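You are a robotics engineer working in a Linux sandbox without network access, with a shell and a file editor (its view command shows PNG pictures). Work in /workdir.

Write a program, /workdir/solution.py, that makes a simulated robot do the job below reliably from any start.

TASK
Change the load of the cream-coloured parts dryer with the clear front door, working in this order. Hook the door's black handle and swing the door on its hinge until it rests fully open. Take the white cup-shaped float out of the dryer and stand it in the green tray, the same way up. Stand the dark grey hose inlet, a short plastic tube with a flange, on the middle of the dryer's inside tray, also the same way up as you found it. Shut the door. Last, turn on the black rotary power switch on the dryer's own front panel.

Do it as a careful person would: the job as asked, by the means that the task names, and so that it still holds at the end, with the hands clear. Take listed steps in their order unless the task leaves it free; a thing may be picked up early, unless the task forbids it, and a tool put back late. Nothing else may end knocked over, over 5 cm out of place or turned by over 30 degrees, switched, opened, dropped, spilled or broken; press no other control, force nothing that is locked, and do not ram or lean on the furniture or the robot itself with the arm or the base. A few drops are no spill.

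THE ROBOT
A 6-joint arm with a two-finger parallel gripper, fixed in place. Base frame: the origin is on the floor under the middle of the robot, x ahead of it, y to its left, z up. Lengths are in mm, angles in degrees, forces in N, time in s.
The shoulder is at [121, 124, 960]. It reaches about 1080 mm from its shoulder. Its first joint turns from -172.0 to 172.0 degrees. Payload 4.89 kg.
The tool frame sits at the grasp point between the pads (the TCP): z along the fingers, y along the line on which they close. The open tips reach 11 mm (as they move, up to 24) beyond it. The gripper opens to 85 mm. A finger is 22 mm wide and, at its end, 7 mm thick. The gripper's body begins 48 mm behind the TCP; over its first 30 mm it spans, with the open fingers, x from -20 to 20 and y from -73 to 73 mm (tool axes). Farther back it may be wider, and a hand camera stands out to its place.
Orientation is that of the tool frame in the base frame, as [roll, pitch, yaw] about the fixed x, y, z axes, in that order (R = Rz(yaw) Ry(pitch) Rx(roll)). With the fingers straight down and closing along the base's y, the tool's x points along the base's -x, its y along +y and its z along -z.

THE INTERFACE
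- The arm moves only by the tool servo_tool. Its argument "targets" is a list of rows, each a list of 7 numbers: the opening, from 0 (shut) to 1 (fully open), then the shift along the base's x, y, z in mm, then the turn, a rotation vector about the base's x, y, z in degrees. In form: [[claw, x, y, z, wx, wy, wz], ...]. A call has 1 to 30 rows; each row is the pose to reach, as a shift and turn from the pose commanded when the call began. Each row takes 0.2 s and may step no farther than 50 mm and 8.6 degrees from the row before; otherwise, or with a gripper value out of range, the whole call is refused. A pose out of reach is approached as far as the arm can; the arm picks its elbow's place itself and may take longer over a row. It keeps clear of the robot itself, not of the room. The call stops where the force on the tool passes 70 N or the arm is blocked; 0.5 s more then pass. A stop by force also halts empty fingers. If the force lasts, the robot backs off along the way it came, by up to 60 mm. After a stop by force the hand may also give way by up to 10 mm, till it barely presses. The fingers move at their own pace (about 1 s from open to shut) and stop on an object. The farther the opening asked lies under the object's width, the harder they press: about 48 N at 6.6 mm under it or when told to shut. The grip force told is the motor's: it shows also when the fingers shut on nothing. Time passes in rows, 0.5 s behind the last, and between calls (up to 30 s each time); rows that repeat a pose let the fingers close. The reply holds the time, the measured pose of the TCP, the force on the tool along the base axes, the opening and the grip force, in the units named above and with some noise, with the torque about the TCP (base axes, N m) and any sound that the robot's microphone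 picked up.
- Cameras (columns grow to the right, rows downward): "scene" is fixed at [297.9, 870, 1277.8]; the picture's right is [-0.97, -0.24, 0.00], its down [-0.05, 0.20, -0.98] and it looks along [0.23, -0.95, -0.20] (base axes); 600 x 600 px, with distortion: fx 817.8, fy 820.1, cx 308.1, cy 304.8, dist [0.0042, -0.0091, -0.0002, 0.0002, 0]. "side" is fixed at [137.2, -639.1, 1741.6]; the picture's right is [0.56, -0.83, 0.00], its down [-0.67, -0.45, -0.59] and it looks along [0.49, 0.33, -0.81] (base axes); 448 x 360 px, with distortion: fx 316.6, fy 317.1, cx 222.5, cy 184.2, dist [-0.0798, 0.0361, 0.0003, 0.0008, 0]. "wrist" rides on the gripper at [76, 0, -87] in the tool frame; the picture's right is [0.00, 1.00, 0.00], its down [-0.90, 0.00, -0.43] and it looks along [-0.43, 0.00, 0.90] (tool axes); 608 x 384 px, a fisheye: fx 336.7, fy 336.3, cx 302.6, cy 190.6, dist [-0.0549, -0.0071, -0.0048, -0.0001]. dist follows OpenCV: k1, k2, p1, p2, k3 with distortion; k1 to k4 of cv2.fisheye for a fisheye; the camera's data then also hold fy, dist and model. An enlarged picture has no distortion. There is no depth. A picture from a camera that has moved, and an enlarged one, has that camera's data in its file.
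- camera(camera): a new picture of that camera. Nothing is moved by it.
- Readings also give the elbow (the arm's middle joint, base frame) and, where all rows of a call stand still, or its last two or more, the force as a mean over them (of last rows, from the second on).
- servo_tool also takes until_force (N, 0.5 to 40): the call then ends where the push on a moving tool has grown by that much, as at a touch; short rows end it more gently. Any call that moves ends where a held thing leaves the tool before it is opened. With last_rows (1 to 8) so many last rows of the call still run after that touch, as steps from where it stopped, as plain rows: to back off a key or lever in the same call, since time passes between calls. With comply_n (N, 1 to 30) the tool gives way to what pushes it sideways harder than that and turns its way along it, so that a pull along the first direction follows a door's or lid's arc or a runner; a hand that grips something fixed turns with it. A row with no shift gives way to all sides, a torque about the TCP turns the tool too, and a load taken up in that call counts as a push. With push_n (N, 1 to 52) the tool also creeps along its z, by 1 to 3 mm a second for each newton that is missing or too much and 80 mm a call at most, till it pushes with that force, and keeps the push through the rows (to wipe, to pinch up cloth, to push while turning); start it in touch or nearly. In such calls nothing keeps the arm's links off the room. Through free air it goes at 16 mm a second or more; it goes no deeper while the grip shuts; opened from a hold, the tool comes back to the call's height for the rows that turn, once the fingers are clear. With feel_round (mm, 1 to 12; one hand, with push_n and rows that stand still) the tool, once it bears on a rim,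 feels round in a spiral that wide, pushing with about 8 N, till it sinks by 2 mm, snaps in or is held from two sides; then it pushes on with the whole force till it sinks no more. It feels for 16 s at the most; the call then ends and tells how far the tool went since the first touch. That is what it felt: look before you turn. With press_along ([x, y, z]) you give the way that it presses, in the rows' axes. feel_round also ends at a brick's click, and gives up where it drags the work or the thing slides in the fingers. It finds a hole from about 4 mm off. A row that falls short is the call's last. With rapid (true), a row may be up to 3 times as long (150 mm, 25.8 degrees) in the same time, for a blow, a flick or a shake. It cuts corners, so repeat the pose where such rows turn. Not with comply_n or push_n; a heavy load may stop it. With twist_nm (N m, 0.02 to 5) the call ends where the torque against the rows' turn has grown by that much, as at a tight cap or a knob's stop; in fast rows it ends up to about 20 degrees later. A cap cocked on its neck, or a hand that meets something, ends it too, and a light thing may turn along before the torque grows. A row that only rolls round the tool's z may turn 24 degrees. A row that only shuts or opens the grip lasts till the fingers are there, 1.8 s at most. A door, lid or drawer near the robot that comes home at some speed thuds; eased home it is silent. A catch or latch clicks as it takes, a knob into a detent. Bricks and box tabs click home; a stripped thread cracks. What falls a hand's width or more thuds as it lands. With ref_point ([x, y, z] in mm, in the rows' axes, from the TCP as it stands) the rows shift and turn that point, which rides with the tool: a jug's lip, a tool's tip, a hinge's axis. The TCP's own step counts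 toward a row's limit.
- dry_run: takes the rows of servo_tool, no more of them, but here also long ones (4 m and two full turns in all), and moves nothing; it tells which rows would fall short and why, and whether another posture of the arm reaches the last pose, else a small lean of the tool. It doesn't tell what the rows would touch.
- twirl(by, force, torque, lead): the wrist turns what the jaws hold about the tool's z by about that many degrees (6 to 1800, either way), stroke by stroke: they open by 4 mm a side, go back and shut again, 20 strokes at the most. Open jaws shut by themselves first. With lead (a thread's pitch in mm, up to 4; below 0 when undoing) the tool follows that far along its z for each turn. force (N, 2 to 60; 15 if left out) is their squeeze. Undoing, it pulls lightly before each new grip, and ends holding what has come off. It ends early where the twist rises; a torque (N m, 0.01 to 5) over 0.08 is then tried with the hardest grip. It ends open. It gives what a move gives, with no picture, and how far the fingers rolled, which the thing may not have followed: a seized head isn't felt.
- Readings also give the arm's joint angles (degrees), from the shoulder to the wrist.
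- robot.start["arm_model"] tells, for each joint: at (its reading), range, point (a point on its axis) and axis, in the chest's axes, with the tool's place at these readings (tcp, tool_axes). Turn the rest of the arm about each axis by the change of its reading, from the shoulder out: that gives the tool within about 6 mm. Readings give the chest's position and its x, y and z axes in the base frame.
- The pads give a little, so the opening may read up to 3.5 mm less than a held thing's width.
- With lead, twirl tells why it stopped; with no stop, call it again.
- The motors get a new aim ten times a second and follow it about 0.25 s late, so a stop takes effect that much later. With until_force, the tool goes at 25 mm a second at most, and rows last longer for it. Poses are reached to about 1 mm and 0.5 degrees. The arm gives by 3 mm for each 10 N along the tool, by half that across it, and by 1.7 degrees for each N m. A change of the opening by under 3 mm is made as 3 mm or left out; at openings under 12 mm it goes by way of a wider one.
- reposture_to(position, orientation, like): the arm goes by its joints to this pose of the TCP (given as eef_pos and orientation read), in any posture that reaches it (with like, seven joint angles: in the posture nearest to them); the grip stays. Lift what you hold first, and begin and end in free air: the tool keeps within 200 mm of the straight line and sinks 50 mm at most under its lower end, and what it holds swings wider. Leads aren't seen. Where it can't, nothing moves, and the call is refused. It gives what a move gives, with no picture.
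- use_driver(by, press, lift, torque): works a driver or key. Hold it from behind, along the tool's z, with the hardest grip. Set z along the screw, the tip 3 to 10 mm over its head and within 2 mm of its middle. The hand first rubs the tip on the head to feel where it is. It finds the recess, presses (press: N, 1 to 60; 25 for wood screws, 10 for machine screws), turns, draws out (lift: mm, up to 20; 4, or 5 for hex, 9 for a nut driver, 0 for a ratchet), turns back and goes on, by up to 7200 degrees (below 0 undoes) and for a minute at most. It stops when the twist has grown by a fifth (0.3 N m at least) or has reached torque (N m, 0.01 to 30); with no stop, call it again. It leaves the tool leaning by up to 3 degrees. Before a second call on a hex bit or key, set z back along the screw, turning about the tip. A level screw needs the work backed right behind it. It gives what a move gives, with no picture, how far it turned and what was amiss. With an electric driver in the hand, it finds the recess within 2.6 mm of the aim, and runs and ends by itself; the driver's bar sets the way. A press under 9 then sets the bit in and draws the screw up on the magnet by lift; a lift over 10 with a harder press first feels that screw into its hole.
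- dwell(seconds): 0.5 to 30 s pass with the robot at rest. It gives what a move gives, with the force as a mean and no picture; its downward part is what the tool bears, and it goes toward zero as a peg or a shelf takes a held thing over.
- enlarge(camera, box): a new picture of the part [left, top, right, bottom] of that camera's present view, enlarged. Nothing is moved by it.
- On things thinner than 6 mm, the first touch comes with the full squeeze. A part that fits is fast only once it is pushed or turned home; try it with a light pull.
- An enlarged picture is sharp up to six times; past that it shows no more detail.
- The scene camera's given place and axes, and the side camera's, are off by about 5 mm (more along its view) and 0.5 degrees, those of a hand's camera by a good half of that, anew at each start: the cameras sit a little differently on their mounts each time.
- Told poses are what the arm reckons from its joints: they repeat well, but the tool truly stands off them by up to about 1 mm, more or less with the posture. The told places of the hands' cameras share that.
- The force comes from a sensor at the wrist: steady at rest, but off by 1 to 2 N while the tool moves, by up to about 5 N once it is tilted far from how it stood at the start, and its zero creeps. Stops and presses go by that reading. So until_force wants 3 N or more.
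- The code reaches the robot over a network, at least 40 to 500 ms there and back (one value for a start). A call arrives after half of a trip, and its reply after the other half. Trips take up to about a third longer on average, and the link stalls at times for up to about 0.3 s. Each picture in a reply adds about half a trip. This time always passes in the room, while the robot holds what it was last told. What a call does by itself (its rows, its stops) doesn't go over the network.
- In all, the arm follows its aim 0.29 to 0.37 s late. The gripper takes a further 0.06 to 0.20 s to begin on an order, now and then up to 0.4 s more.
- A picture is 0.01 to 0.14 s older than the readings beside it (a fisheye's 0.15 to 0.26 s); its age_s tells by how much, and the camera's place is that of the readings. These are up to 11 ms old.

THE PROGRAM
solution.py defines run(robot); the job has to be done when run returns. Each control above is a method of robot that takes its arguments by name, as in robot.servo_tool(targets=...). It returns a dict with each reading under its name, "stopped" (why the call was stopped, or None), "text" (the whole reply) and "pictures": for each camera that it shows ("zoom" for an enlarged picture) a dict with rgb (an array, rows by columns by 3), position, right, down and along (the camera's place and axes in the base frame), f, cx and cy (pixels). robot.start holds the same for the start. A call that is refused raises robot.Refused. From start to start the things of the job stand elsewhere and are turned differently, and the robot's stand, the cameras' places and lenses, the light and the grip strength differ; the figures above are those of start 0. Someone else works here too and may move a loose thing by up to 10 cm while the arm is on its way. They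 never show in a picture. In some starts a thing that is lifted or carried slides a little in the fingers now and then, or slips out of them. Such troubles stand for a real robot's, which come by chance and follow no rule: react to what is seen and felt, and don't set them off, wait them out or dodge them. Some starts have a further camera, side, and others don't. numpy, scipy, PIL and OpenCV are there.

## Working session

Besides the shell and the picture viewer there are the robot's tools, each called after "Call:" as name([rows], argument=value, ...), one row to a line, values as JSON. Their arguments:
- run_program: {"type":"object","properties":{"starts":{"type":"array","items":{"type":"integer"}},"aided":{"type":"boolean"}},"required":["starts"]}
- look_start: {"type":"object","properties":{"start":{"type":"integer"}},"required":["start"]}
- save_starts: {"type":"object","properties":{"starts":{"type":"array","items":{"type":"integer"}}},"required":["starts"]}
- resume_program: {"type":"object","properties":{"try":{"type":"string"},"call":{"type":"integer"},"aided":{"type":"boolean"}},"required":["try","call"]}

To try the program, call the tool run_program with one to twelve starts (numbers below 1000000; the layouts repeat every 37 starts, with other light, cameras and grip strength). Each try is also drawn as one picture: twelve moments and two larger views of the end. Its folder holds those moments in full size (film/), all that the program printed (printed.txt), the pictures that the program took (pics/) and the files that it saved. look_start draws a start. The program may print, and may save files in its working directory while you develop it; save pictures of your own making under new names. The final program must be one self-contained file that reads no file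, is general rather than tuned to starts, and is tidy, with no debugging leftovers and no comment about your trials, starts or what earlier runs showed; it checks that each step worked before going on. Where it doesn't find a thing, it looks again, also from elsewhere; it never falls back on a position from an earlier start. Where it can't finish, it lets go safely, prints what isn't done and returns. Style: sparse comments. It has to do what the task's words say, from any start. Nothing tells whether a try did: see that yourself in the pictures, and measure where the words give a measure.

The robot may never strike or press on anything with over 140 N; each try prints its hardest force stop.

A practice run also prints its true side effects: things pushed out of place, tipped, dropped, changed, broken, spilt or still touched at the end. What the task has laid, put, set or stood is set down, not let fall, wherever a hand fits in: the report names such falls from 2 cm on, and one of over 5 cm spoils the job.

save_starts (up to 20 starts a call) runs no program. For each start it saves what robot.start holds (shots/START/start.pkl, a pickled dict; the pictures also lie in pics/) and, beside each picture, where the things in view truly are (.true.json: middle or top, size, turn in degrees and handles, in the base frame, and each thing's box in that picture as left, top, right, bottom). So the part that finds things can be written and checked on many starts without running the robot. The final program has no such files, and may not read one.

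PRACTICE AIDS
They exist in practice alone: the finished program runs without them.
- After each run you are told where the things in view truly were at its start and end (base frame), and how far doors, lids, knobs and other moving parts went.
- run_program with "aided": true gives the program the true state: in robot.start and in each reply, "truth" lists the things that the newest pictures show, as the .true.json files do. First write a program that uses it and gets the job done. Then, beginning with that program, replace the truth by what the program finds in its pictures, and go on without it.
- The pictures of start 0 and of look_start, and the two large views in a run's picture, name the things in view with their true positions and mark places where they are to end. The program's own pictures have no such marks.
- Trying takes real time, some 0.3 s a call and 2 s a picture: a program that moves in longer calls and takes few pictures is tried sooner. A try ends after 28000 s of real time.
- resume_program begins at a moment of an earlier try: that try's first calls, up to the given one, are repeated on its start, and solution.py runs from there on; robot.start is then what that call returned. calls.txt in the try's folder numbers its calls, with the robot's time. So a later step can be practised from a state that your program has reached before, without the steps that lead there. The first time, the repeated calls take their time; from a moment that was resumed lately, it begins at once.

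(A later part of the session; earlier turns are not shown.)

```bash
cd /workdir/dev/src; cat a_head.py b_kin.py c_arm.py
```

```text
"""Changes the load of the parts dryer and switches it on.

Once the dryer is found, all poses are in its frame: the origin lies on the floor under the door's
hinge, x runs along the front towards the control panel, y into the dryer, z up (mm, degrees).
"""
import copy
import itertools
from dataclasses import dataclass

import cv2
import numpy as np
from scipy import ndimage, optimize
from scipy.spatial.transform import Rotation

X, Y, Z = np.eye(3)

BENCH_Z = 800.0
BENCH_EDGE, MAT_EDGE = -320.0, -300.0
CLUTTER_TOP = 829.0
HANDLE = np.array([270.0, -36.0, 968.0])
DOOR_OPEN, DOOR_WIDTH = 110.0, 281.0
PANEL_Y = 15.0
SWITCH = np.array([326.0, PANEL_Y, 936.0])
BUTTON = np.array([401.0, 6.0, 936.0])
NAME_PLATE = (302.4, 1058.2, 425.2, 1073.0)
DISPLAY = (306.2, 1010.4, 421.3, 1048.1)
LAMPS = [(x, 995.7) for x in np.linspace(309.6, 417.9, 4)]
SHELF = np.array([140.0, 106.0, 862.0])
DRYER_FLOOR = 850.0
TRAY_OUTER = np.array([105.0, 85.0])
TRAY_INNER = np.array([88.0, 68.0])
TRAY_FLOOR, TRAY_RIM = 808.0, 850.0
SEAT_PLAY = np.array([3.0, 3.0, 4.0, 0.3, 0.3, 0.3])
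CELL = 4.0
JAW = 85.0
GRIP_WIDTH = 57.0
PAD_DEPTH = 8.6
CARRY_Z = 911.0
PORCH_Y = -80.0
FREE_AIR = np.array([(x, y, z) for z in (1100, 1220) for y in (-300, -390) for x in (200, 50, 400, 650)], float)
SURVEY = [np.array([x, y, BENCH_Z])
          for x, y in ((480, -165), (700, -165), (220, -165), (900, -165), (700, 80), (0, -165))]


@dataclass(frozen=True)
class Part:
    """A round part, light (tone 1) or dark (-1). Its outline and its visible rims are (radius, height) pairs."""

    name: str
    tone: int
    outline: tuple
    rims: tuple
    radius: float
    foot_radius: float
    height: float
    lying_tilt: float
    grip_height: float
    squeeze: float
    opening: float

    def rise(self, tilt):
        """How high its middle lies above what it rests on."""
        radii, heights = np.transpose(self.outline)
        tilt = np.radians(tilt)[..., None]
        return (radii * np.abs(np.sin(tilt)) - (heights - self.height / 2) * np.cos(tilt)).max(-1)


FLOAT = Part("float", tone=1, outline=((26, 0), (28.5, 3), (28.8, 49), (26, 52)),
             rims=((27.5, 1), (28.8, 49), (26, 52)),
             radius=28.5, foot_radius=28.5, height=52, lying_tilt=90, grip_height=29, squeeze=52, opening=85)
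GROOVE = 41.0
INLET = Part("hose inlet", tone=-1, outline=((35, 0), (35, 5), (21.3, 6), (21.3, 42)),
             rims=((34.6, 2.5), (21.3, 42), (18.3, 42), (18.3, 0)),
             radius=21.3, foot_radius=35, height=42, lying_tilt=108, grip_height=26, squeeze=45, opening=78)


class Failed(Exception):
    """A step could not be done."""


class Dropped(Exception):
    """The part has left the fingers."""


# ---------------------------------------------------------------- geometry

def unit(v):
    v = np.asarray(v, float)
    return v / np.maximum(np.linalg.norm(v, axis=-1, keepdims=True), 1e-9)


def turn(axis, angle):
    return Rotation.from_rotvec(unit(axis) * angle, degrees=True).as_matrix()


def rotvec(axes):
    return Rotation.from_matrix(axes).as_rotvec(degrees=True)


def bearing(v):
    return float(np.degrees(np.arctan2(v[1], v[0])))


def level(heading):
    return turn(Z, heading) @ X


def aim(heading, pitch, roll=0.0):
    """Tool axes that point along heading, pitch below level; at roll 0 the camera is on top."""
    return turn(Z, heading) @ turn(Y, 90 + pitch) @ turn(Z, 180 + roll)


def stance(yaw, tilt):
    """The axes of a part whose own z leans by tilt towards yaw."""
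    return turn(Z, yaw) @ turn(Y, tilt)


def densify(poses, step=20.0, sweep=4.0):
    """Straight legs through the given (position, axes) poses, cut into small steps."""
    out = [poses[0]]
    for (p0, r0), (p1, r1) in zip(poses, poses[1:]):
        w = rotvec(r1 @ r0.T)
        angle = np.linalg.norm(w)
        n = int(max(1, np.ceil(np.linalg.norm(p1 - p0) / step), np.ceil(angle / sweep)))
        out += [(p0 + (p1 - p0) * k / n, turn(w, angle * k / n) @ r0) for k in range(1, n + 1)]
    return out


class Kinematics:
    """Closed-form model of the arm, elbow up. Joint vectors hold the six moving joints."""

    MOVING = [0, 1, 3, 4, 5, 6]

    def __init__(self, start):
        model = start["arm_model"]
        chest = np.array(start["chest position"])
        point = np.array(model["point"]) + chest
        axis = np.array(model["axis"])
        self.foot, self.facing = point[0], 0.0
        self.upper = np.linalg.norm(np.cross(point[3] - point[1], axis[1]))
        self.fore = np.linalg.norm(np.cross(point[4] - point[3], axis[1]))
        self.offset = (point[5] - point[0]) @ axis[1]
        self.link = (point[5] - point[6]) @ axis[5]
        self.hand = (model["tcp"] + chest - point[5]) @ axis[6]
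        self.low, self.high = np.array(model["range"])[self.MOVING].T
        self.high[2] = 155.0  # folded further, the wrist meets the robot's base
        self.low[0], self.high[0] = -104.0, 104.0  # swung further, the arm meets the mast behind it

    def forward(self, joints):
        """Tool positions and axes, and the arm's outer links as (start, end) pairs."""
        q = np.radians(np.atleast_2d(joints)).T[:, :, None]
        swing = q[0] + np.radians(self.facing)
        out = np.cos(swing) * X + np.sin(swing) * Y
        side = np.cross(Z, out)

        def tilted(angle):
            return np.sin(angle) * out + np.cos(angle) * Z

        elbow = self.foot + self.upper * tilted(q[1])
        wrist = elbow + self.fore * tilted(q[1] + q[2])
        link = tilted(q[1] + q[2] - q[3] + np.pi / 2)
        corner = wrist + self.offset * side
        centre = corner + self.link * link
        z = np.sin(q[4]) * np.cross(side, link) + np.cos(q[4]) * side
        x = -np.cos(q[5]) * link - np.sin(q[5]) * np.cross(z, link)
        links = [(elbow + 7 * side, wrist + 7 * side), (wrist - 18 * side, corner),
                 (corner - 24 * link, centre)]
        return centre + self.hand * z, np.stack([x, np.cross(z, x), z], -1), links

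    def inverse(self, poses, flip):
        """Joints along a run of poses, or None if it leaves the reach or a joint's range."""
        axes = np.array([r for _, r in poses])
        x, z = axes[:, :, 0], axes[:, :, 2]
        centre = np.array([p for p, _ in poses]) - self.hand * z - self.foot
        radius = np.hypot(centre[:, 0], centre[:, 1])
        if radius.min() < self.offset + 40:
            return None
        swing = np.arctan2(centre[:, 1], centre[:, 0]) - np.arcsin(self.offset / radius)
        out = np.cos(swing)[:, None] * X + np.sin(swing)[:, None] * Y
        side = np.cross(Z, out)
        bend = flip * np.arccos(np.clip((z * side).sum(1), -1, 1))
        link = flip * unit(np.cross(z, side))
        wrist = centre - self.link * link
        far, high = (wrist * out).sum(1), wrist[:, 2]
        fold = (far ** 2 + high ** 2 - self.upper ** 2 - self.fore ** 2) / (2 * self.upper * self.fore)
        if np.abs(fold).max() > 0.96 or np.abs(np.sin(bend)).min() < 0.25:
            return None
        elbow = np.arccos(fold)
        lean = np.arctan2(far, high) - np.arctan2(self.fore * np.sin(elbow), self.upper + self.fore * fold)
        nod = lean + elbow + np.pi / 2 - np.arctan2((link * out).sum(1), link[:, 2])
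        roll = np.arctan2(-(np.cross(z, link) * x).sum(1), -(link * x).sum(1))
        q = np.degrees(np.stack([swing - np.radians(self.facing), lean, elbow, nod, bend, roll], 1))
        middle = (self.low + self.high) / 2
        q = (q - middle + 180) % 360 - 180 + middle
        return q if self.leeway(q).min() > 0 and (np.abs(np.diff(q, axis=0)) < 45).all() else None

    def leeway(self, joints):
        """By how many degrees each posture keeps within the joints' ranges and the elbow clear of the mast."""
        lean = np.interp(joints[:, 0], (25, 34, 50, 70, 104), (-30, -18, -15, -14.5, -3))
        return np.c_[joints - self.low - 1, self.high - 1 - joints, joints[:, 1] - lean].min(1)


def fingertip(opening):
    """How far the fingertips reach beyond the TCP."""
    return 24 - 13 * min(opening / JAW, 1.0) ** 2.2


def hand_spheres(opening):
    """The gripper and its camera as rows of x, y, z, radius in the tool frame."""
    gap, tip, share = opening / 2, fingertip(opening), opening / JAW
    knuckle, heel = np.array([8, gap + 25, tip - 51]), np.array([8, 57 + 7 * share, -67 - 25 * share])
    quarter = [(7.5, gap + 3.5, tip - d, 4) for d in (3.5, 13, 24, 35)]
    quarter += [(4, gap + 9, tip - d, 4) for d in (10, 20, 30)]
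    quarter += [(12, gap + 7, tip - 44, 7), (10, 15, -58, 10), (10, 0, -58, 10), (0, 22, -82, 20)]
    quarter += [(*(knuckle + k * (heel - knuckle)), 7) for k in np.linspace(0, 1, 5)]
    quarter += [(31 * np.cos(a), 31 * np.sin(a), -110, 8) for a in np.radians([0, 30, 60, 90])]
    spheres = [(i * x, j * y, z, r) for x, y, z, r in quarter for i in (-1, 1) for j in (-1, 1)]
    spheres += [(0, 0, -d, 41) for d in range(140, 270, 18)]
    spheres += [(x, y, z, 8) for y in (-10, 10) for x, z in ((-35, -91), (-53, -91), (-53, -105), (-53, -119))]
    spheres += [(x, y, z, 7) for y in (-9, 9) for x, z in ((70, -95), (84, -89), (90, -105), (76, -113), (52, -118))]
    return np.unique(np.round(spheres, 2), axis=0)


def finger_groups(opening):
    """The fingers' spheres, in four groups that each span a convex piece."""
    spheres = hand_spheres(opening)
    spheres = spheres[np.abs(spheres[:, 0]) < 20]
    depth = fingertip(opening) - spheres[:, 2]
    return ([spheres[(side * spheres[:, 1] > opening / 2) & (depth < 46)] for side in (-1, 1)]
            + [spheres[(side * spheres[:, 1] >= 0) & (depth > 42) & (depth < 100)] for side in (-1, 1)])


def part_spheres(part, middle, axes):
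    """Spheres along the two rims of a part."""
    ring, half = np.array([level(a) for a in range(0, 360, 30)]), (part.height / 2 - 5) * Z
    points = np.r_[(part.foot_radius - 4) * ring - half, (part.radius - 4) * ring + half]
    return np.c_[middle + points @ axes.T, np.full(len(points), 5.0)]


class Box:
    """An obstacle. Gaps count by its weight: double where only its well-known height matters."""

    def __init__(self, low, high, origin=(0, 0, 0), yaw=0.0, weight=1.0):
        self.axes = turn(Z, yaw)
        self.middle = origin + self.axes @ np.add(low, high) / 2
        self.half = np.subtract(high, low) / 2
        self.weight = weight

    def distance(self, points):
        d = np.abs((points - self.middle) @ self.axes) - self.half
        return np.linalg.norm(np.maximum(d, 0), axis=-1) + np.minimum(d.max(-1), 0)


class Clutter:
    """Low things on the bench, taken to stand wherever its green has not been seen."""

    weight = 2.0

    def __init__(self):
        self.cells = bench_grid(BENCH_Z)
        self.free = self.cells[..., 1] < MAT_EDGE + 8
        self.room = ndimage.distance_transform_edt(self.free, CELL)

    def update(self, view, mat, known=None):
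        """Takes in a view from above; what the known spheres hide counts as free."""
        green = view.sample(self.cells, view.soft(view.green, 1.0))
        if known is not None:
            green[view.sample(self.cells, view.shadow(known)) > 0] = mat
        taken = ndimage.binary_opening(green < 0.45 * mat, np.ones((3, 3))) & (self.cells[..., 1] > MAT_EDGE + 8)
        self.free = np.where(np.isfinite(green), ~taken, self.free)
        self.room = ndimage.distance_transform_edt(self.free, CELL)

    def distance(self, points):
        index = np.moveaxis((points - self.cells[0, 0])[..., :2] / CELL, -1, 0)
        aside = ndimage.map_coordinates(self.room, index, order=1, mode="nearest") - CELL
        above = points[..., 2] - CLUTTER_TOP
        return np.where(aside > 0, np.hypot(aside, np.maximum(above, 0)), above)


UNKNOWN = Box((-3000, -3000, 0), (3000, 3000, 1090))
UNSURVEYED = Box((-900, BENCH_EDGE - 40, 600), (1600, 600, TRAY_RIM))


def bench_grid(z):
    return np.moveaxis(np.mgrid[-300:1300:CELL, -400:240:CELL, z:z + 1][..., 0], 0, -1)


def bench_boxes():
    """The bench, the dryer's shell with its controls, the machine next to it, the rack and the washing kit."""
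    return [Box((-900, BENCH_EDGE, 600), (1600, 600, BENCH_Z), weight=2),
            Box((0, 14, 800), (285, 290, DRYER_FLOOR)), Box((72, 38, 840), (208, 174, 864), weight=2),
            Box((0, 14, 800), (13, 290, 1085)), Box((267, 14, 800), (447, 290, 1085)),
            Box((0, 14, 1071), (285, 290, 1085)), Box((0, 245, 800), (285, 290, 1085)),
            Box((234, 14, 1044), (270, 45, 1075)),
            Box((308, -11, 918), (344, 15, 954)), Box((387, -2, 922), (415, 15, 950)),
            Box((-480, -12, 800), (-70, 290, 1025)), Box((-900, 250, 1330), (1600, 600, 2000)),
            Box((-900, 370, 800), (1600, 600, 2000)), Box((1120, -60, 800), (1600, 600, 1020)),
            Box((690, -20, 800), (1120, 55, 832))]


def door_boxes(angle, handle=True):
    boxes = [Box((0, -1, 853), (DOOR_WIDTH, 12, 1084), yaw=-angle)]
    if handle:
        return boxes + [Box((264, -42, 907), (276, 0, 1029), yaw=-angle)]
    return boxes + [Box((264, -42, z - 6), (276, 0, z + 6), yaw=-angle) for z in (913, 1023)]


def tray_boxes(tray):
    (a, b), (c, d), at = TRAY_OUTER, TRAY_INNER, (tray[0], tray[1], 0)
    walls = [(-a, -b, a, -d), (-a, d, a, b), (-a, -b, -c, b), (c, -b, a, b)]
    return ([Box((x0, y0, BENCH_Z), (x1, y1, TRAY_RIM), at, tray[2]) for x0, y0, x1, y1 in walls]
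            + [Box((-a, -b, BENCH_Z), (a, b, TRAY_FLOOR), at, tray[2])])


# ---------------------------------------------------------------- motion

class Arm:
    """The robot, read and moved in a work frame that starts out as the base frame."""

    def __init__(self, robot):
        self.robot = robot
        self.model = Kinematics(robot.start)
        self.origin, self.axes = np.zeros(3), np.eye(3)
        self.reply = robot.start
        self.opening = JAW
        self.seat = np.zeros(6)
        self.clicked = False
        self.grip = None
        self.target = self.pose

    def reframe(self, x, y, yaw):
        """Moves the work frame to the given place in the present one."""
        shift, axes = np.array([x, y, 0.0]), turn(Z, yaw)
        self.origin, self.axes = self.origin + self.axes @ shift, self.axes @ axes
        self.model.foot = (self.model.foot - shift) @ axes
        self.model.facing -= yaw
        self.target = self.pose

    @property
    def pose(self):
        axes = Rotation.from_euler("xyz", self.reply["orientation"], degrees=True).as_matrix()
        return (self.reply["eef_pos"] - self.origin) @ self.axes, self.axes.T @ axes

    @property
    def joints(self):
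        return np.array(self.reply["joint angles"])[Kinematics.MOVING]

    @property
    def flip(self):
        return 1 if self.joints[4] > 0 else -1

    @property
    def force(self):
        return np.array(self.reply.get("mean force", self.reply["ft_force"])) @ self.axes

    @property
    def width(self):
        return self.reply["gripper_width"]

    @property
    def holding(self):
        return self.reply["grasp_force"] > 1.5 and self.width > 30

    def call(self, control, **arguments):
        reply = getattr(self.robot, control)(**arguments)
        self.clicked |= "click" in str(reply.get("heard", ""))
        if "eef_pos" in reply:
            self.reply = reply
        if self.grip and not self.holding:
            self.grip = None
            raise Dropped()
        return reply

    def follow(self, poses, step=30.0, sweep=8.0, rest=0, loaded=False, **options):
        """Moves through the poses; False if stopped. Under load the hand lags behind its target."""
        if not loaded:
            self.target = self.pose
        path = densify([self.target] + list(poses), step, sweep)
        path = path[1:] + path[-1:] * rest
        for first in range(0, len(path), 30):
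            part, (p0, r0) = path[first:first + 30], self.target
            rows = [[self.opening / JAW, *(self.axes @ (p - p0)), *(self.axes @ rotvec(r @ r0.T))] for p, r in part]
            self.call("servo_tool", targets=np.array(rows).tolist(), **options)
            self.target = part[-1]
            if self.reply["stopped"] or "out of reach" in self.reply["text"]:
                self.target = self.pose
                return False
        return True

    def move(self, poses, **options):
        if not self.follow(poses, **options):
            raise Failed(f"the arm was stopped on its way ({self.reply['stopped'] or 'out of reach'})")

    def jaws(self, opening):
        self.opening, self.grip = float(np.clip(opening, 0, JAW)), None
        self.follow([], rest=3)

    def grasp(self, grip):
        self.jaws(grip.squeeze)
        self.grip = grip if self.holding else None
        return self.holding

    @property
    def spheres(self):
        return self.grip.spheres if self.grip else hand_spheres(self.opening)

    def clearance(self, joints, obstacles, spheres):
        """The least gap between the obstacles and the hand or the outer links, per posture."""
        position, axes, links = self.model.forward(joints)
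        hand = position[:, None] + spheres[:, :3] @ axes.transpose(0, 2, 1)
        limbs = np.stack([a + k * (b - a) for a, b in links for k in np.linspace(0, 1, 9)], 1)
        points = np.concatenate([hand, limbs], 1)
        radii = np.r_[spheres[:, 3], np.full(limbs.shape[1], 50.0)]
        return np.min([o.weight * (o.distance(points) - radii).min(1) for o in obstacles], 0)

    def route(self, goal, obstacles, flip):
        """A clear way to a pose, by the joints: lifted at its ends or by way of free air if need be."""
        def lifts(pose, flip):
            for back, up in ((0, 0), (0, 70), (70, 70), (0, 160), (90, 180), (-70, 210), (0, 260), (120, 280)):
                poses = densify([pose, (pose[0] - back * Y + up * Z, pose[1])]) if up else [pose]
                joints = self.model.inverse(poses, flip)
                if joints is not None:
                    yield abs(back) + up, joints

        def ways():
            starts = [(0, self.joints[None])] + [lift for lift in lifts(self.pose, self.flip) if lift[0]]
            pairs = sorted(itertools.product(starts, lifts(goal, flip)), key=lambda pair: pair[0][0] + pair[1][0])
            yield from ((a, [], b) for (_, a), (_, b) in pairs)
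            for ((_, a), (_, b)), point in itertools.product(pairs[:8], FREE_AIR):
                hub = self.model.inverse([(point, aim(90, 80, 180))], 1)
                if hub is not None:
                    yield a, [np.r_[hub[0, :5], end[-1, 5]] for end in (a, b)], b

        best, best_spare = None, -20.0
        for a, vias, b in ways():
            knots = [a[-1], *vias, b[-1]]
            legs = [np.linspace(p, q, int(np.abs(q - p).max() / 3) + 2)[1:] for p, q in zip(knots, knots[1:])]
            joints = np.concatenate([a, *legs, b[-2::-1]])
            leeway = self.model.leeway(joints)
            if leeway.min() < min(leeway[0], 0) - 2:
                continue
            position = self.model.forward(joints)[0]
            gaps = self.clearance(joints, obstacles, self.spheres)
            wanted = np.minimum(*(gaps[i] - 2 + 0.1 * np.linalg.norm(position - position[i], axis=1) for i in (0, -1)))
            spare = (gaps - np.minimum(wanted, 35)).min()
            if spare > best_spare and gaps.min() > min(5, gaps[0] - 2, gaps[-1] - 2):
                best, best_spare = joints, spare
            if best_spare >= 0:
                break
        return best

    def follow_joints(self, joints, end=None):
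        path = list(zip(*self.model.forward(joints)[:2]))
        rows = [self.pose]
        for pose, following in zip(path, path[1:]):
            if (np.linalg.norm(following[0] - rows[-1][0]) > 40
                    or np.linalg.norm(rotvec(following[1] @ rows[-1][1].T)) > 8.2):
                rows.append(pose)
        self.move(rows[1:] + [end or path[-1]], step=45, sweep=8.4)

    def travel(self, goal, obstacles, flip=1):
        joints = self.route(goal, obstacles, flip)
        if joints is None:
            raise Failed("there is no clear way for the arm")
        if flip != self.flip:  # only a move by the joints takes the wrist through its straight posture
            before, joints = joints[joints[:, 4] * flip < -14], joints[joints[:, 4] * flip > 14]
            self.follow_joints(before)
            position, axes, _ = self.model.forward(joints[0])
            self.call("reposture_to", position=(self.origin + self.axes @ position[0]).tolist(),
                      orientation=Rotation.from_matrix(self.axes @ axes[0]).as_euler("xyz", degrees=True).tolist(),
                      like=np.insert(joints[0], 2, 0.0).tolist())
            if np.abs(self.joints - joints[0]).max() > 10:
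                raise Failed("the wrist did not turn over")
        self.follow_joints(joints[1:], goal)

    def rate(self, poses, obstacles, spheres, flip=1):
        """The least gap along straight legs through the poses, and the joints; -inf if out of reach."""
        joints = self.model.inverse(densify(poses), flip)
        if joints is None:
            return -np.inf, None
        return self.clearance(joints, obstacles, spheres).min(), joints

    def picture(self, camera="wrist"):
        self.call("dwell", seconds=0.5)  # pictures are older than their readings
        return self.call("camera", camera=camera)["pictures"][camera]

    def view(self, picture):
        return View(picture, self.origin, self.axes)

    def look(self):
        view = self.view(self.picture()).remounted(self.seat)
        tcp, axes = self.pose
        for spheres in finger_groups(self.width) + ([self.grip.held] if self.grip else []):
            view.veil[view.shadow(np.c_[tcp + spheres[:, :3] @ axes.T, spheres[:, 3] + 3]) > 0] = np.nan
        return view
```

```bash
cd /workdir/dev/src; cat g_plan.py h_job.py
```

```text
# ---------------------------------------------------------------- planning

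@dataclass(frozen=True)
class Hook:
    """How the fingers straddle the handle's bar, one behind it, at each angle of the door."""

    pitch: float
    slant: float
    last_pitch: float
    last_slant: float

    def pose(self, angle, back=0.0):
        knots = (5, 35, 80, DOOR_OPEN - 5)
        pitch = np.interp(angle, knots, (40, self.pitch, self.pitch, self.last_pitch))
        heading = 90 - angle + np.interp(angle, knots, (55, self.slant, self.slant, self.last_slant))
        axes = aim(heading, pitch, 180)
        bar = turn(Z, -angle) @ HANDLE - 1.5 * max(pitch - 48, 0) * Z
        return bar - 6 * axes[:, 2] - back * level(heading), axes

    def swing(self, start, end):
        return [self.pose(a) for a in np.linspace(start, end, int(abs(end - start) / 3) + 2)[1:]]


def plan_hook(arm):
    def worth(hook):
        angles = np.linspace(0, DOOR_OPEN, 12)
        joints = arm.model.inverse([hook.pose(0, 60), *map(hook.pose, angles), hook.pose(DOOR_OPEN + 3, 60)], 1)
        if joints is None:
            return -np.inf
        gap = min(arm.clearance(q, fixed + door_boxes(a, handle=False), spheres)[0] for q, a in zip(joints[1:], angles))
        return min(gap, 9) - 0.5 * max(joints[:, 2].max() - 146, 0) - 0.1 * max(35 - joints[:, 2].min(), 0)

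    fixed, spheres = bench_boxes(), hand_spheres(20)
    hooks = [Hook(*h) for h in itertools.product((44, 50, 56, 60), (55, 45), (45, 54, 60), (60, 45))]
    scores = [worth(h) for h in hooks]
    if max(scores) == -np.inf:
        raise Failed("the arm cannot follow the door")
    return hooks[int(np.argmax(scores))]


@dataclass(frozen=True)
class Grip:
    """How the hand holds a part: its aim in the part's axes, so that slope points it at the foot."""

    part: Part
    slope: float
    roll: float = 0.0

    @property
    def opening(self):
        return self.part.height + 16 if self.roll % 180 else self.part.opening

    @property
    def release(self):
        return self.opening if self.roll % 180 else 2 * self.part.foot_radius + 14

    @property
    def squeeze(self):
        return self.part.height - 8 if self.roll % 180 else self.part.squeeze

    def pose(self, middle, axes):
        tool = axes @ aim(0, self.slope, self.roll)
        along = np.sign(self.slope) * (self.part.grip_height - self.part.height / 2)
        return middle + along * axes[:, 2] - PAD_DEPTH * tool[:, 2], tool

    @property
    def held(self):
        """The part's spheres in the tool frame."""
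        tcp, tool = self.pose(0 * Z, np.eye(3))
        return part_spheres(self.part, -tcp @ tool, tool.T)

    @property
    def spheres(self):
        return np.r_[hand_spheres(GRIP_WIDTH), self.held]


@dataclass
class Stop:
    """A pose of the hand at which a part is taken or set down."""

    worth: float
    pose: tuple
    joints: np.ndarray
    middle: np.ndarray
    axes: np.ndarray


@dataclass
class Move:
    worth: float
    grip: Grip
    source: Stop
    goal: Stop
    way: list


def way_in(tcp, axes):
    """The way of the open hand to a grip. The last pose but one is where it takes its last look."""
    ahead = unit(axes[:, 2] * (1, 1, 0))
    if in_dryer(tcp):
        depth = max((tcp[1] + 40) / max(ahead[1], 0.5), 80)
        return [(tcp - depth * ahead + 6 * Z, axes), (tcp - 70 * ahead + 6 * Z, axes), (tcp, axes)]
    return [(tcp - 60 * axes[:, 2] + 35 * Z, axes), (tcp, axes)]


def way_out(tcp, axes):
    """The way of a held part from its place to the height and the lane in which it is carried."""
    ahead = unit(axes[:, 2] * (1, 1, 0))
    lifted = np.r_[tcp[:2], max(CARRY_Z, tcp[2])]
    poses = [(tcp, axes), (lifted, axes)]
    if tcp[1] > PORCH_Y:
        back = ahead / max(ahead[1], 0.5) if in_dryer(tcp) else Y
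        poses.append((lifted - (tcp[1] - PORCH_Y) * back, axes))
    return poses


def comfort(joints):
    """A small penalty for postures near the ends of the elbow's and the last joint's ranges."""
    return -(0.4 * max(np.abs(joints[:, 5]).max() - 170, 0) + 0.2 * max(joints[:, 2].max() - 145, 0)
             + 0.1 * max(35 - joints[:, 2].min(), 0) + 0.01 * np.abs(joints[:, 4] - 90).max()
             + 0.02 * max(120 - joints[:, 3].min(), 0))


def plan_stops(arm, grip, middles, stances, opening, obstacles):
    """The clear poses of the hand on a part in any of the stances, best first. The first middle is preferred."""
    found, spheres = [], hand_spheres(opening)
    for axes in stances:
        for middle in middles:
            pose = grip.pose(middle, axes)
            fingers, askew = pose[1][:, 2], abs(pose[1][2, 1])
            if fingers[2] > -0.4 or askew > 0.52 or in_dryer(pose[0]) and abs(bearing(fingers) - 90) > 41:
                break
            gap, joints = arm.rate(way_in(*pose) + way_out(*pose)[1:], obstacles, spheres)
            if gap > 2:
                worth = min(gap, 15) + 0.05 * min(gap, 40) - 0.15 * np.linalg.norm(middle - middles[0]) - 8 * askew
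                found.append(Stop(worth + comfort(joints), pose, joints[-1], middle, axes))
            if gap > 12:
                break
    return sorted(found, key=lambda stop: -stop.worth)


def plan_carry(arm, grip, start, roll, goals, obstacles):
    """The best of the goals to which a part can be carried from a pose, as (worth, goal, poses on the way).

    roll is the last joint's angle at the start. The way keeps to the lane along the dryer's front if it can.
    """
    spheres = grip.spheres
    for goal in [goal for goal in goals if abs(goal.joints[5] - roll) < 150][:10]:
        end = way_out(*goal.pose)[-1]
        w = rotvec(end[1] @ start[1].T)
        outer, inner = sorted([start[0], end[0]], key=lambda p: p[1])
        corner = np.array([outer[0] + np.clip(inner[0] - outer[0], -40, 40), inner[1], CARRY_Z])
        for lift, via in itertools.product((0, 30), ([(corner, turn(w, np.linalg.norm(w) / 2) @ start[1])], [])):
            way = [(p + lift * Z, r) for p, r in [start, *via, end]]
            gap, joints = arm.rate(way, obstacles, spheres)
            if gap > (6 if lift else 22):
                return goal.worth + comfort(joints) - 0.05 * lift, goal, way + [end] if lift else way[1:]
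    return -np.inf, None, None


def plan_sources(arm, seen, grip, obstacles, tried):
    """The poses in which the hand can take a part, best first, without those that were tried in vain."""
    spun = [seen.stance @ turn(Z, spin) for spin in range(0, 360, 5 if in_dryer(seen.middle) else 10)]
    return [source for source in plan_stops(arm, grip, [seen.middle], spun, grip.opening, obstacles)
            if all(np.linalg.norm(rotvec(source.pose[1] @ axes.T)) > 12 for axes in tried)]


def plan_move(arm, seen, grips, middles, stances, obstacles, tried=()):
    """The best way to bring a part to one of the middles in one of the stances, or None."""
    best = None
    for grip in grips:
        sources = plan_sources(arm, seen, grip, obstacles, tried)
        goals = plan_stops(arm, grip, middles, stances, grip.release, obstacles) if sources else []
        for source in sources[:8]:
            further, goal, way = plan_carry(arm, grip, way_out(*source.pose)[-1], source.joints[5], goals, obstacles)
            worth = min(source.worth, further) + 0.2 * (source.worth + further)
            if goal and (best is None or worth > best.worth):
                best = Move(worth, grip, source, goal, way)
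        if best and best.worth > 19:
            break
    return best


def stances_at(tilt, step=10):
    return [stance(yaw, tilt) for yaw in range(0, 360, step)]


def plan_delivery(arm, seen, spots, obstacles, tried=()):
    """A move that stands a part upright on one of the spots."""
    part = seen.part
    if not seen.upright:
        grips = [Grip(part, slope, roll) for slope in (45, 55, 35, 50, 60, 65) for roll in (0, 180)]
    elif in_dryer(seen.middle) or in_dryer(spots[0]):
        grips = [Grip(part, slope) for slope in (42, 38, 46, 34, 50, 30)]
    else:
        grips = [Grip(part, slope) for slope in (60, 45, 75, 88)]
    stances = stances_at(0, 5 if in_dryer(spots[0]) else 10)
    return plan_move(arm, seen, grips, spots + part.height / 2 * Z, stances, obstacles, tried)


def plan_staging(arm, seen, spots, obstacles, tried=()):
    """A move to a free spot that brings a part nearer to standing upright there."""
    part, tilt = seen.part, seen.part.lying_tilt
    move = plan_delivery(arm, seen, spots, obstacles, tried) if seen.upright or seen.lying else None
    if seen.upright or move and move.worth > 7:
        return move
    grips = [Grip(part, slope, roll) for slope in (-65, -55, -45, -35, -28, -15, 0, 15, 30, 45) for roll in (0, 180)]
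    grips += [Grip(part, 0, 90), Grip(part, 0, 270)]
    worths = {grip: source.worth for grip in grips for source in plan_sources(arm, seen, grip, obstacles, tried)[:1]}
    grips = sorted(worths, key=worths.get, reverse=True)[:10]
    middles = spots + part.rise(tilt) * Z
    for spot, middle in zip(spots, middles):
        sequels = [(plan_delivery(arm, Sighting(part, middle, axes[:, 2]), spot[None], obstacles), axes)
                   for axes in stances_at(tilt, 30)]
        stances = [axes for sequel, axes in sequels if sequel and sequel.worth > 10]
        laid = plan_move(arm, seen, grips, [middle], stances, obstacles, tried)
        if laid:
            return laid
    move = move or plan_move(arm, seen, grips, middles, stances_at(tilt, 30), obstacles, tried)
    if move or seen.lying:
        return move
    return plan_move(arm, seen, [Grip(part, -85)], spots + part.rise(180) * Z, stances_at(180), obstacles, tried)


# ---------------------------------------------------------------- the job

class Job:
    def __init__(self, robot):
        self.arm = Arm(robot)
        self.door = 0.0
        self.hook = self.tray = self.mat = None
        self.clutter = Clutter()
        self.parts = {}

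    def obstacles(self, but=None):
        tray = tray_boxes(self.tray) if self.tray is not None else [UNSURVEYED]
        parts = [seen.box for seen in self.parts.values() if seen.part is not but]
        return bench_boxes() + door_boxes(self.door) + tray + parts + [self.clutter]

    def leave_dryer(self):
        if in_dryer(self.arm.pose[0] + 20 * Y) and self.door:
            self.arm.move(way_in(*self.arm.pose)[:1], step=20)

    def go_near(self, point, heading, pitch, roll=0, back=0, obstacles=None):
        """Goes to a viewpoint so far back from a point, turned aside as far as the arm needs."""
        arm, obstacles = self.arm, obstacles or self.obstacles()
        self.leave_dryer()
        for aside in (0, -10, 10, -20, 20, -35, 35, -50, 50, -70, 70, -90, 90):
            pose = point - back * level(heading + aside), aim(heading + aside, pitch, roll)
            gap, joints = arm.rate([pose], obstacles, hand_spheres(arm.opening))
            if gap > 12 and abs(joints[0, 5]) < 171 and arm.route(pose, obstacles, 1) is not None:
                arm.travel(pose, obstacles)
                return True
        return False

    # ------------------------------------------------------------ the dryer

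    def locate_dryer(self):
        arm = self.arm
        pictures = list(arm.reply["pictures"].values())
        for swing in (None, 0, -40, -80, 40, 80):
            if swing is not None:
                if not self.go_near(arm.model.foot + 260 * Z, arm.model.facing + swing, 55, 180, -560, [UNKNOWN]):
                    continue
                pictures = [arm.picture(), arm.picture("scene")]
            match, place = max((spot_dryer(arm.view(p), arm.model.foot) for p in pictures), key=lambda s: s[0])
            if match > 0.62 and self.measure_dryer(place):
                return
        raise Failed("the dryer was not found")

    def measure_dryer(self, place):
        arm = self.arm
        for _ in range(4):
            arm.reframe(*place)
            if not self.go_near((330, -330, 1150), 90, 60, 180, obstacles=[UNKNOWN]):
                return False
            pictures = [arm.picture()]
            match, place = spot_dryer(arm.view(pictures[0]), arm.model.foot)
            if match < 0.62:
                return False
            if np.linalg.norm(placed(BUTTON, *place) - BUTTON) < 60 and level(place[2])[0] > 0.98:
                break
        for viewpoint in (((390, -135, 1020), 105, 42, 180), ((345, -150, 1030), 95, 30, 90), None):
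            place, arm.seat, met = fit_dryer([arm.view(p) for p in pictures], place)
            if min(met) < 0.5:
                return False
            arm.reframe(*place)
            place = (0, 0, 0)
            if viewpoint and self.go_near(*viewpoint):
                pictures.append(arm.picture())
        self.mat = mat_green(arm.view(pictures[0]))
        return len(pictures) > 1

    # ------------------------------------------------------------ the door

    def see_door(self):
        """Measures the door's angle, from above if the handle is not before the hand. True if it is."""
        angle, fit = door_angle(self.arm.look(), self.door + np.arange(-12, 12, 0.5))
        near = fit > 0.55 and abs(angle - self.door) < 2
        for x, heading in ((200, 110), (50, 90), (300, 130)):
            if fit < 0.55 and self.go_near((x, -330, 1170), heading, 65, 180, obstacles=[UNKNOWN]):
                angle, fit = door_angle(self.arm.look(), np.arange(0, DOOR_OPEN + 1, 0.5))
        if fit < 0.55:
            raise Failed("the door's handle was not found")
        self.door = 0.0 if angle < 1.2 else DOOR_OPEN if angle > DOOR_OPEN - 1.5 else angle
        return near

    def hook_handle(self):
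        arm = self.arm
        self.leave_dryer()
        arm.jaws(28)
        for _ in range(5):
            arm.travel(self.hook.pose(self.door, 60), self.obstacles())
            if self.see_door():
                if arm.follow([self.hook.pose(self.door, 60), self.hook.pose(self.door)], step=5, until_force=8):
                    return arm.jaws(15)
                arm.move([self.hook.pose(self.door, 60)], step=8)
        raise Failed("the fingers did not get round the handle")

    def unhook(self, angle):
        self.door = angle
        self.arm.move([self.hook.pose(angle)], step=2, loaded=True)
        self.arm.jaws(28)
        self.arm.move([self.hook.pose(angle, 60)], step=8)
        self.see_door()

    def open_door(self):
        arm = self.arm
        self.hook = plan_hook(arm)
        for _ in range(3):
            self.hook_handle()
            arm.move(self.hook.swing(self.door, max(self.door, 6)), step=2.5)
            arm.move(self.hook.swing(max(self.door, 6), DOOR_OPEN - 4))
            arm.follow(self.hook.swing(DOOR_OPEN - 4, DOOR_OPEN + 3), step=2.5, until_force=6)
            self.unhook(DOOR_OPEN)
            if self.door == DOOR_OPEN:
                return
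        raise Failed("the door does not stay fully open")

    def shut_door(self):
        arm = self.arm
        for push in (44, 52, 60):
            self.hook_handle()
            arm.move(self.hook.swing(self.door, min(self.door, 4)), rest=2)
            arm.clicked, idle = False, arm.force
            for angle in np.arange(min(self.door, 2), -4, -0.6):
                arm.follow([self.hook.pose(angle)], step=2, rest=2, loaded=True)
                if arm.clicked or (idle - arm.force) @ Y > push:
                    break
            self.unhook(0.0)
            if self.door == 0 and arm.clicked:
                return
        if self.door:
            raise Failed("the door does not stay shut")

    # ------------------------------------------------------------ finding the things

    def look_down(self, spot, height):
        """A view of the bench from above a spot, or None if the arm does not get there."""
        if not self.go_near((*spot[:2], height), 90, 65, back=95):
            return None
        view = self.arm.look()
        self.clutter.update(view, self.mat)
        return view

    def look_across(self, point, heading):
        return self.arm.look() if self.go_near(point, heading, 30, back=160) else None

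    def locate_tray(self):
        for spot in ([] if self.tray is None else [self.tray]) + SURVEY:
            view = self.look_down(spot, 1080)
            tray = view and find_tray([view], self.mat)
            if tray is not None:
                self.tray = tray
                return
        raise Failed("the green tray was not found")

    def locate_part(self, part, guess, fallen):
        """Looks where the part is thought to be, then all over. One that has fallen may lie any way up."""
        self.parts.pop(part, None)
        for spot in [guess, *sorted([SHELF, *SURVEY], key=lambda spot: np.linalg.norm(spot - guess))]:
            for candidate in [spot] if in_dryer(spot) else self.candidates(part, spot, fallen):
                seen = self.inspect(part, candidate, fallen)
                if seen:
                    self.parts[part] = seen
                    return seen
        if fallen:
            raise Failed(f"the {part.name} was not found")
        return self.locate_part(part, guess, True)

    def candidates(self, part, spot, fallen):
        """Up to three places on the bench around a spot that look like the part from high above."""
        view, places = self.look_down(spot, 1080), []
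        for seen in find_resting(view, part, spots_around(spot, 420), fallen, self.tray) if view else []:
            if seen.fit > 0.45 and all(np.linalg.norm(seen.middle - place) > 100 for place in places):
                places.append(seen.middle)
        return places[:3]

    def inspect(self, part, spot, fallen):
        """Measures the pose of a part near a spot from close by; None if it is not there."""
        inside = in_dryer(spot)
        view = self.look_across(SHELF + 73 * Z, 90) if inside else self.look_down(spot, 960)
        spots = spots_around(SHELF, 200) if inside else spots_around(spot, 130)
        found = find_resting(view, part, spots, fallen, self.tray) if view else []
        if not found or found[0].fit < (0.35 if fallen else 0.55):
            return None
        seen = self.study(view, found) if fallen else found[0]
        if seen and not inside:
            self.clutter.update(view, self.mat, seen.spheres)
        return seen

    def study(self, view, found):
        """Settles the pose of a fallen part with a second view, from its side. It may lean on something."""
        part, middle = found[0].part, found[0].middle
        side = self.look_across(*((SHELF + 55 * Z, 110) if in_dryer(middle) else (middle + 75 * Z, 90)))
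        side = side or self.look_across(middle + 130 * Z, 90)
        if side is None:
            return None
        views = [view, side]
        seen = max((refine(views, seen) for seen in found[:10]), key=lambda seen: seen.fit)
        if seen.fit < 0.5 or seen.middle[2] - part.rise(seen.tilt) < BENCH_Z - 10:
            return None
        return settle(by_groove(views, seen) if part is FLOAT else seen, self.tray)

    def follow_tray(self):
        """Checks on the tray from above it with a part in the hand. True if it is still in its place."""
        arm, (tcp, axes) = self.arm, self.arm.pose
        views = [arm.look()]
        tray = find_tray(views, self.mat, self.tray)
        if tray is not None and np.abs((tray - self.tray) * (1, 1, 2)).max() < 8:
            return True
        for up, back in ((90, 0), (130, 90), (190, 40)):
            pose = tcp + up * Z - back * level(bearing(axes[:, 2])), axes
            if arm.rate([arm.pose, pose], self.obstacles(but=arm.grip.part), arm.spheres)[0] > 6:
                arm.move([pose], step=20)
                views.append(arm.look())
                tray = find_tray(views, self.mat)
                if tray is not None:
                    self.tray = tray
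                    return False
        self.locate_tray()
        return False

    def homes(self, part):
        """The spots on which the part is to stand, best first."""
        if part is INLET:
            return SHELF[None]
        shifts = sorted(itertools.product((0, -14, 14, -30, 30), (0, -16, 16), [TRAY_FLOOR]), key=np.linalg.norm)
        spots = placed(np.array(shifts), *self.tray)
        swept = np.hypot(spots[:, 0], spots[:, 1])
        return spots[swept >= min(swept.max(), DOOR_WIDTH + part.radius + 12)]

    def at_home(self, seen):
        if seen.part is INLET:
            return seen.tilt < 8 and np.linalg.norm((seen.middle - SHELF)[:2]) < 10
        return seen.tilt < 8 and depth_in_tray(seen.middle, self.tray) > seen.part.radius - 6

    def free_spots(self, part):
        """Spots on the bench with room all round, roomiest first."""
        cells = self.clutter.cells
        beside = tray_boxes(self.tray) + [seen.box for seen in self.parts.values() if seen.part is not part]
        x, y = cells[..., 0], cells[..., 1]
        room = np.min([self.clutter.room, y - MAT_EDGE - 30, -y, x - 100, 800 - x]
                      + [box.distance(cells + 4 * Z) for box in beside], 0)
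        spots = []
        while len(spots) < 4 and room.max() > part.foot_radius + 10:
            spots.append(cells.reshape(-1, 3)[room.argmax()])
            room[np.linalg.norm(cells - spots[-1], axis=-1) < 80] = 0
        return np.array(spots)

    # ------------------------------------------------------------ moving the parts

    def plan(self, seen, tried):
        part, obstacles = seen.part, self.obstacles(but=seen.part)
        move = plan_delivery(self.arm, seen, self.homes(part), obstacles, tried) if seen.upright else None
        spots = self.free_spots(part)
        if len(spots) and (move is None or move.worth < 6):
            staging = plan_staging(self.arm, seen, spots, obstacles, tried)
            if move is None or staging and staging.worth > move.worth + 4:
                move = staging
        if move is None:
            raise Failed(f"the hand cannot get at the {part.name}")
        return move

    def take(self, seen, move, tried, sure):
        """Grips the part, checking on the way in that it is still there. False if it has to be sought again."""
        arm, way = self.arm, way_in(*move.source.pose)
        arm.opening = move.grip.opening
        arm.travel(way[0], self.obstacles())
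        arm.move(way[1:-1], step=15)
        now = track(arm.look(), seen)
        if not (now.near(seen) or sure):
            return False
        if now.near(seen) and now.fit > 0.6:
            seen, way = now, way_in(*move.grip.pose(now.middle, move.source.axes))
        reached = arm.follow(way[-2:], step=5, until_force=6)
        if reached and (sure or track(arm.look(), seen).near(seen)) and arm.grasp(move.grip):
            return True
        if sure:
            tried.append(way[-1][1])
        arm.jaws(move.grip.opening)
        arm.move(way[-2:-1], step=10)
        return False

    def bring(self, move):
        """Carries the held part to above its place, following the tray if that has been moved."""
        arm, part, goal = self.arm, move.grip.part, move.goal
        del self.parts[part]
        arm.move(way_out(*arm.pose)[1:], step=12)
        arm.move(move.way, step=22, sweep=5)
        for _ in range(4):
            if depth_in_tray(goal.middle, self.tray) < 0 or self.follow_tray():
                break
            middles = self.homes(part) + part.height / 2 * Z
            goals = plan_stops(arm, move.grip, middles, stances_at(0), move.grip.release, self.obstacles())
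            goals = goals or plan_stops(arm, move.grip, self.free_spots(part) + part.height / 2 * Z, stances_at(0),
                                        move.grip.release, self.obstacles())
            if not goals:
                raise Failed("the hand cannot get at the tray")
            goal = max(goals, key=lambda goal: goal.worth - abs(goal.joints[5] - arm.joints[5]) / 30)
            arm.travel(way_out(*goal.pose)[-1], self.obstacles())
        return goal

    def set_down(self, goal):
        """Lowers the part until it bears, and lets go. It may hang lower than it was taken."""
        arm, (tcp, axes) = self.arm, goal.pose
        sag = np.clip(1.5 * (GRIP_WIDTH - 3 - arm.width), 0, 12)
        arm.move([(p + sag * Z, r) for p, r in way_out(tcp, axes)[:0:-1]], step=15)
        if arm.follow([(tcp + 14 * Z, axes)], step=5, until_force=5):
            arm.follow([(tcp - 6 * Z, axes)], step=1.5, until_force=4)
        arm.jaws(arm.grip.release)
        arm.move(way_in(*arm.pose)[-2:-1], step=10)

    def deliver(self, part, guess, put=False):
        """Stands the part in its place, taking it up again wherever it ends up otherwise."""
        tried, missed, fallen = [], None, False
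        for _ in range(16):
            seen = self.locate_part(part, guess, fallen)
            if put and self.at_home(seen):
                return
            move = self.plan(seen, tried)
            if not self.take(seen, move, tried, sure=missed is not None and seen.near(missed)):
                guess, missed = seen.middle, seen
                continue
            tried, missed, put = [], None, False
            try:
                goal = self.bring(move)
                self.set_down(goal)
            except Dropped:
                guess, fallen = self.arm.pose[0], True
                self.arm.jaws(part.opening)
                self.arm.move(way_out(*self.arm.pose)[1:], step=12)
                continue
            seen = self.parts[part] = track(self.arm.look(), Sighting(part, goal.middle, goal.axes[:, 2]))
            stands = seen.upright and seen.fit > 0.55
            if stands and part is FLOAT:
                self.locate_tray()
            if stands and self.at_home(seen):
                return
            guess, fallen, put = goal.middle, not stands, True
        raise Failed(f"the {part.name} could not be stood in its place")

    def unload(self):
        self.arm.jaws(JAW)
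        self.locate_tray()
        self.deliver(FLOAT, SHELF)

    def load(self):
        self.deliver(INLET, SURVEY[1])
        self.locate_tray()  # the float may have been knocked or moved meanwhile
        self.deliver(FLOAT, self.parts[FLOAT].middle, put=True)

    # ------------------------------------------------------------ the switch

    def switch_on(self):
        arm, tcp = self.arm, SWITCH - 36 * Y
        arm.jaws(24)
        for _ in range(3):
            arm.travel((tcp - 70 * Y, aim(90, 0)), self.obstacles(), flip=-1)
            if arm.follow([(tcp, aim(90, 0))], step=5, until_force=6):
                arm.jaws(0)
                arm.follow([(tcp, aim(90, 0, 90))], sweep=4, rest=3, loaded=True)
                arm.jaws(24)
            arm.move([(tcp - 90 * Y, arm.pose[1])], step=10)
            if lamp_lit(arm.look()):
                return arm.move([(tcp - 150 * Y + 60 * Z, arm.pose[1])])
        raise Failed("the power lamp stays dark")

    def let_go(self):
        """Sets down what the hand holds, opens it and draws it back."""
        arm = self.arm
        (tcp, axes), arm.grip = arm.pose, None
        if arm.holding:
            over_bench = np.maximum(tcp, (-np.inf, MAT_EDGE + 30, 0))
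            arm.follow([(over_bench, axes), (np.r_[over_bench[:2], BENCH_Z], axes)], step=4, until_force=4)
        arm.jaws(arm.width + 20)
        arm.follow([(arm.pose[0] - 70 * axes[:, 2], axes)], step=5, until_force=10)


def run(robot):
    job = Job(robot)
    steps = [("opening the door", job.open_door), ("standing the float in the green tray", job.unload),
             ("standing the hose inlet in the dryer", job.load), ("shutting the door", job.shut_door),
             ("turning on the power", job.switch_on)]
    try:
        job.locate_dryer()
        while steps:
            steps[0][1]()
            steps.pop(0)
    except (Failed, robot.Refused) as error:
        job.let_go()
        print(f"Stopped: {error}. Not done: {', '.join(name for name, _ in steps)}.")
```

```bash
cd /workdir/runs; ls | tail -16; cat 023*52/printed.txt; tail -25 023*52/calls.txt | cut -c1-260
```

```text
022_start13
022_start2
022_start20
023_start52
023_start53
023_start54
023_start56
023_start59
023_start60
023_start62
023_start63
023_start64
023_start65
024_start52
024_start62
024_start65
Stopped: the arm was stopped on its way (out of reach). Not done: standing the hose inlet in the dryer, shutting the door, turning on the power.
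63 132.7 s servo_tool
64 133.8 s dwell
65 133.8 s camera
66 138.4 s servo_tool
67 139.5 s dwell
68 139.5 s camera
69 141.5 s servo_tool
70 143.5 s servo_tool
71 145.4 s servo_tool
72 146.2 s servo_tool
73 153.0 s servo_tool
74 154.3 s servo_tool
75 155.4 s dwell
76 155.4 s camera
77 163.5 s servo_tool
78 168.2 s servo_tool
79 169.2 s dwell
80 169.3 s camera
81 176.8 s servo_tool
82 179.9 s servo_tool
83 181.0 s dwell
84 181.1 s camera
85 186.7 s servo_tool
86 188.1 s servo_tool
87 189.2 s servo_tool
```

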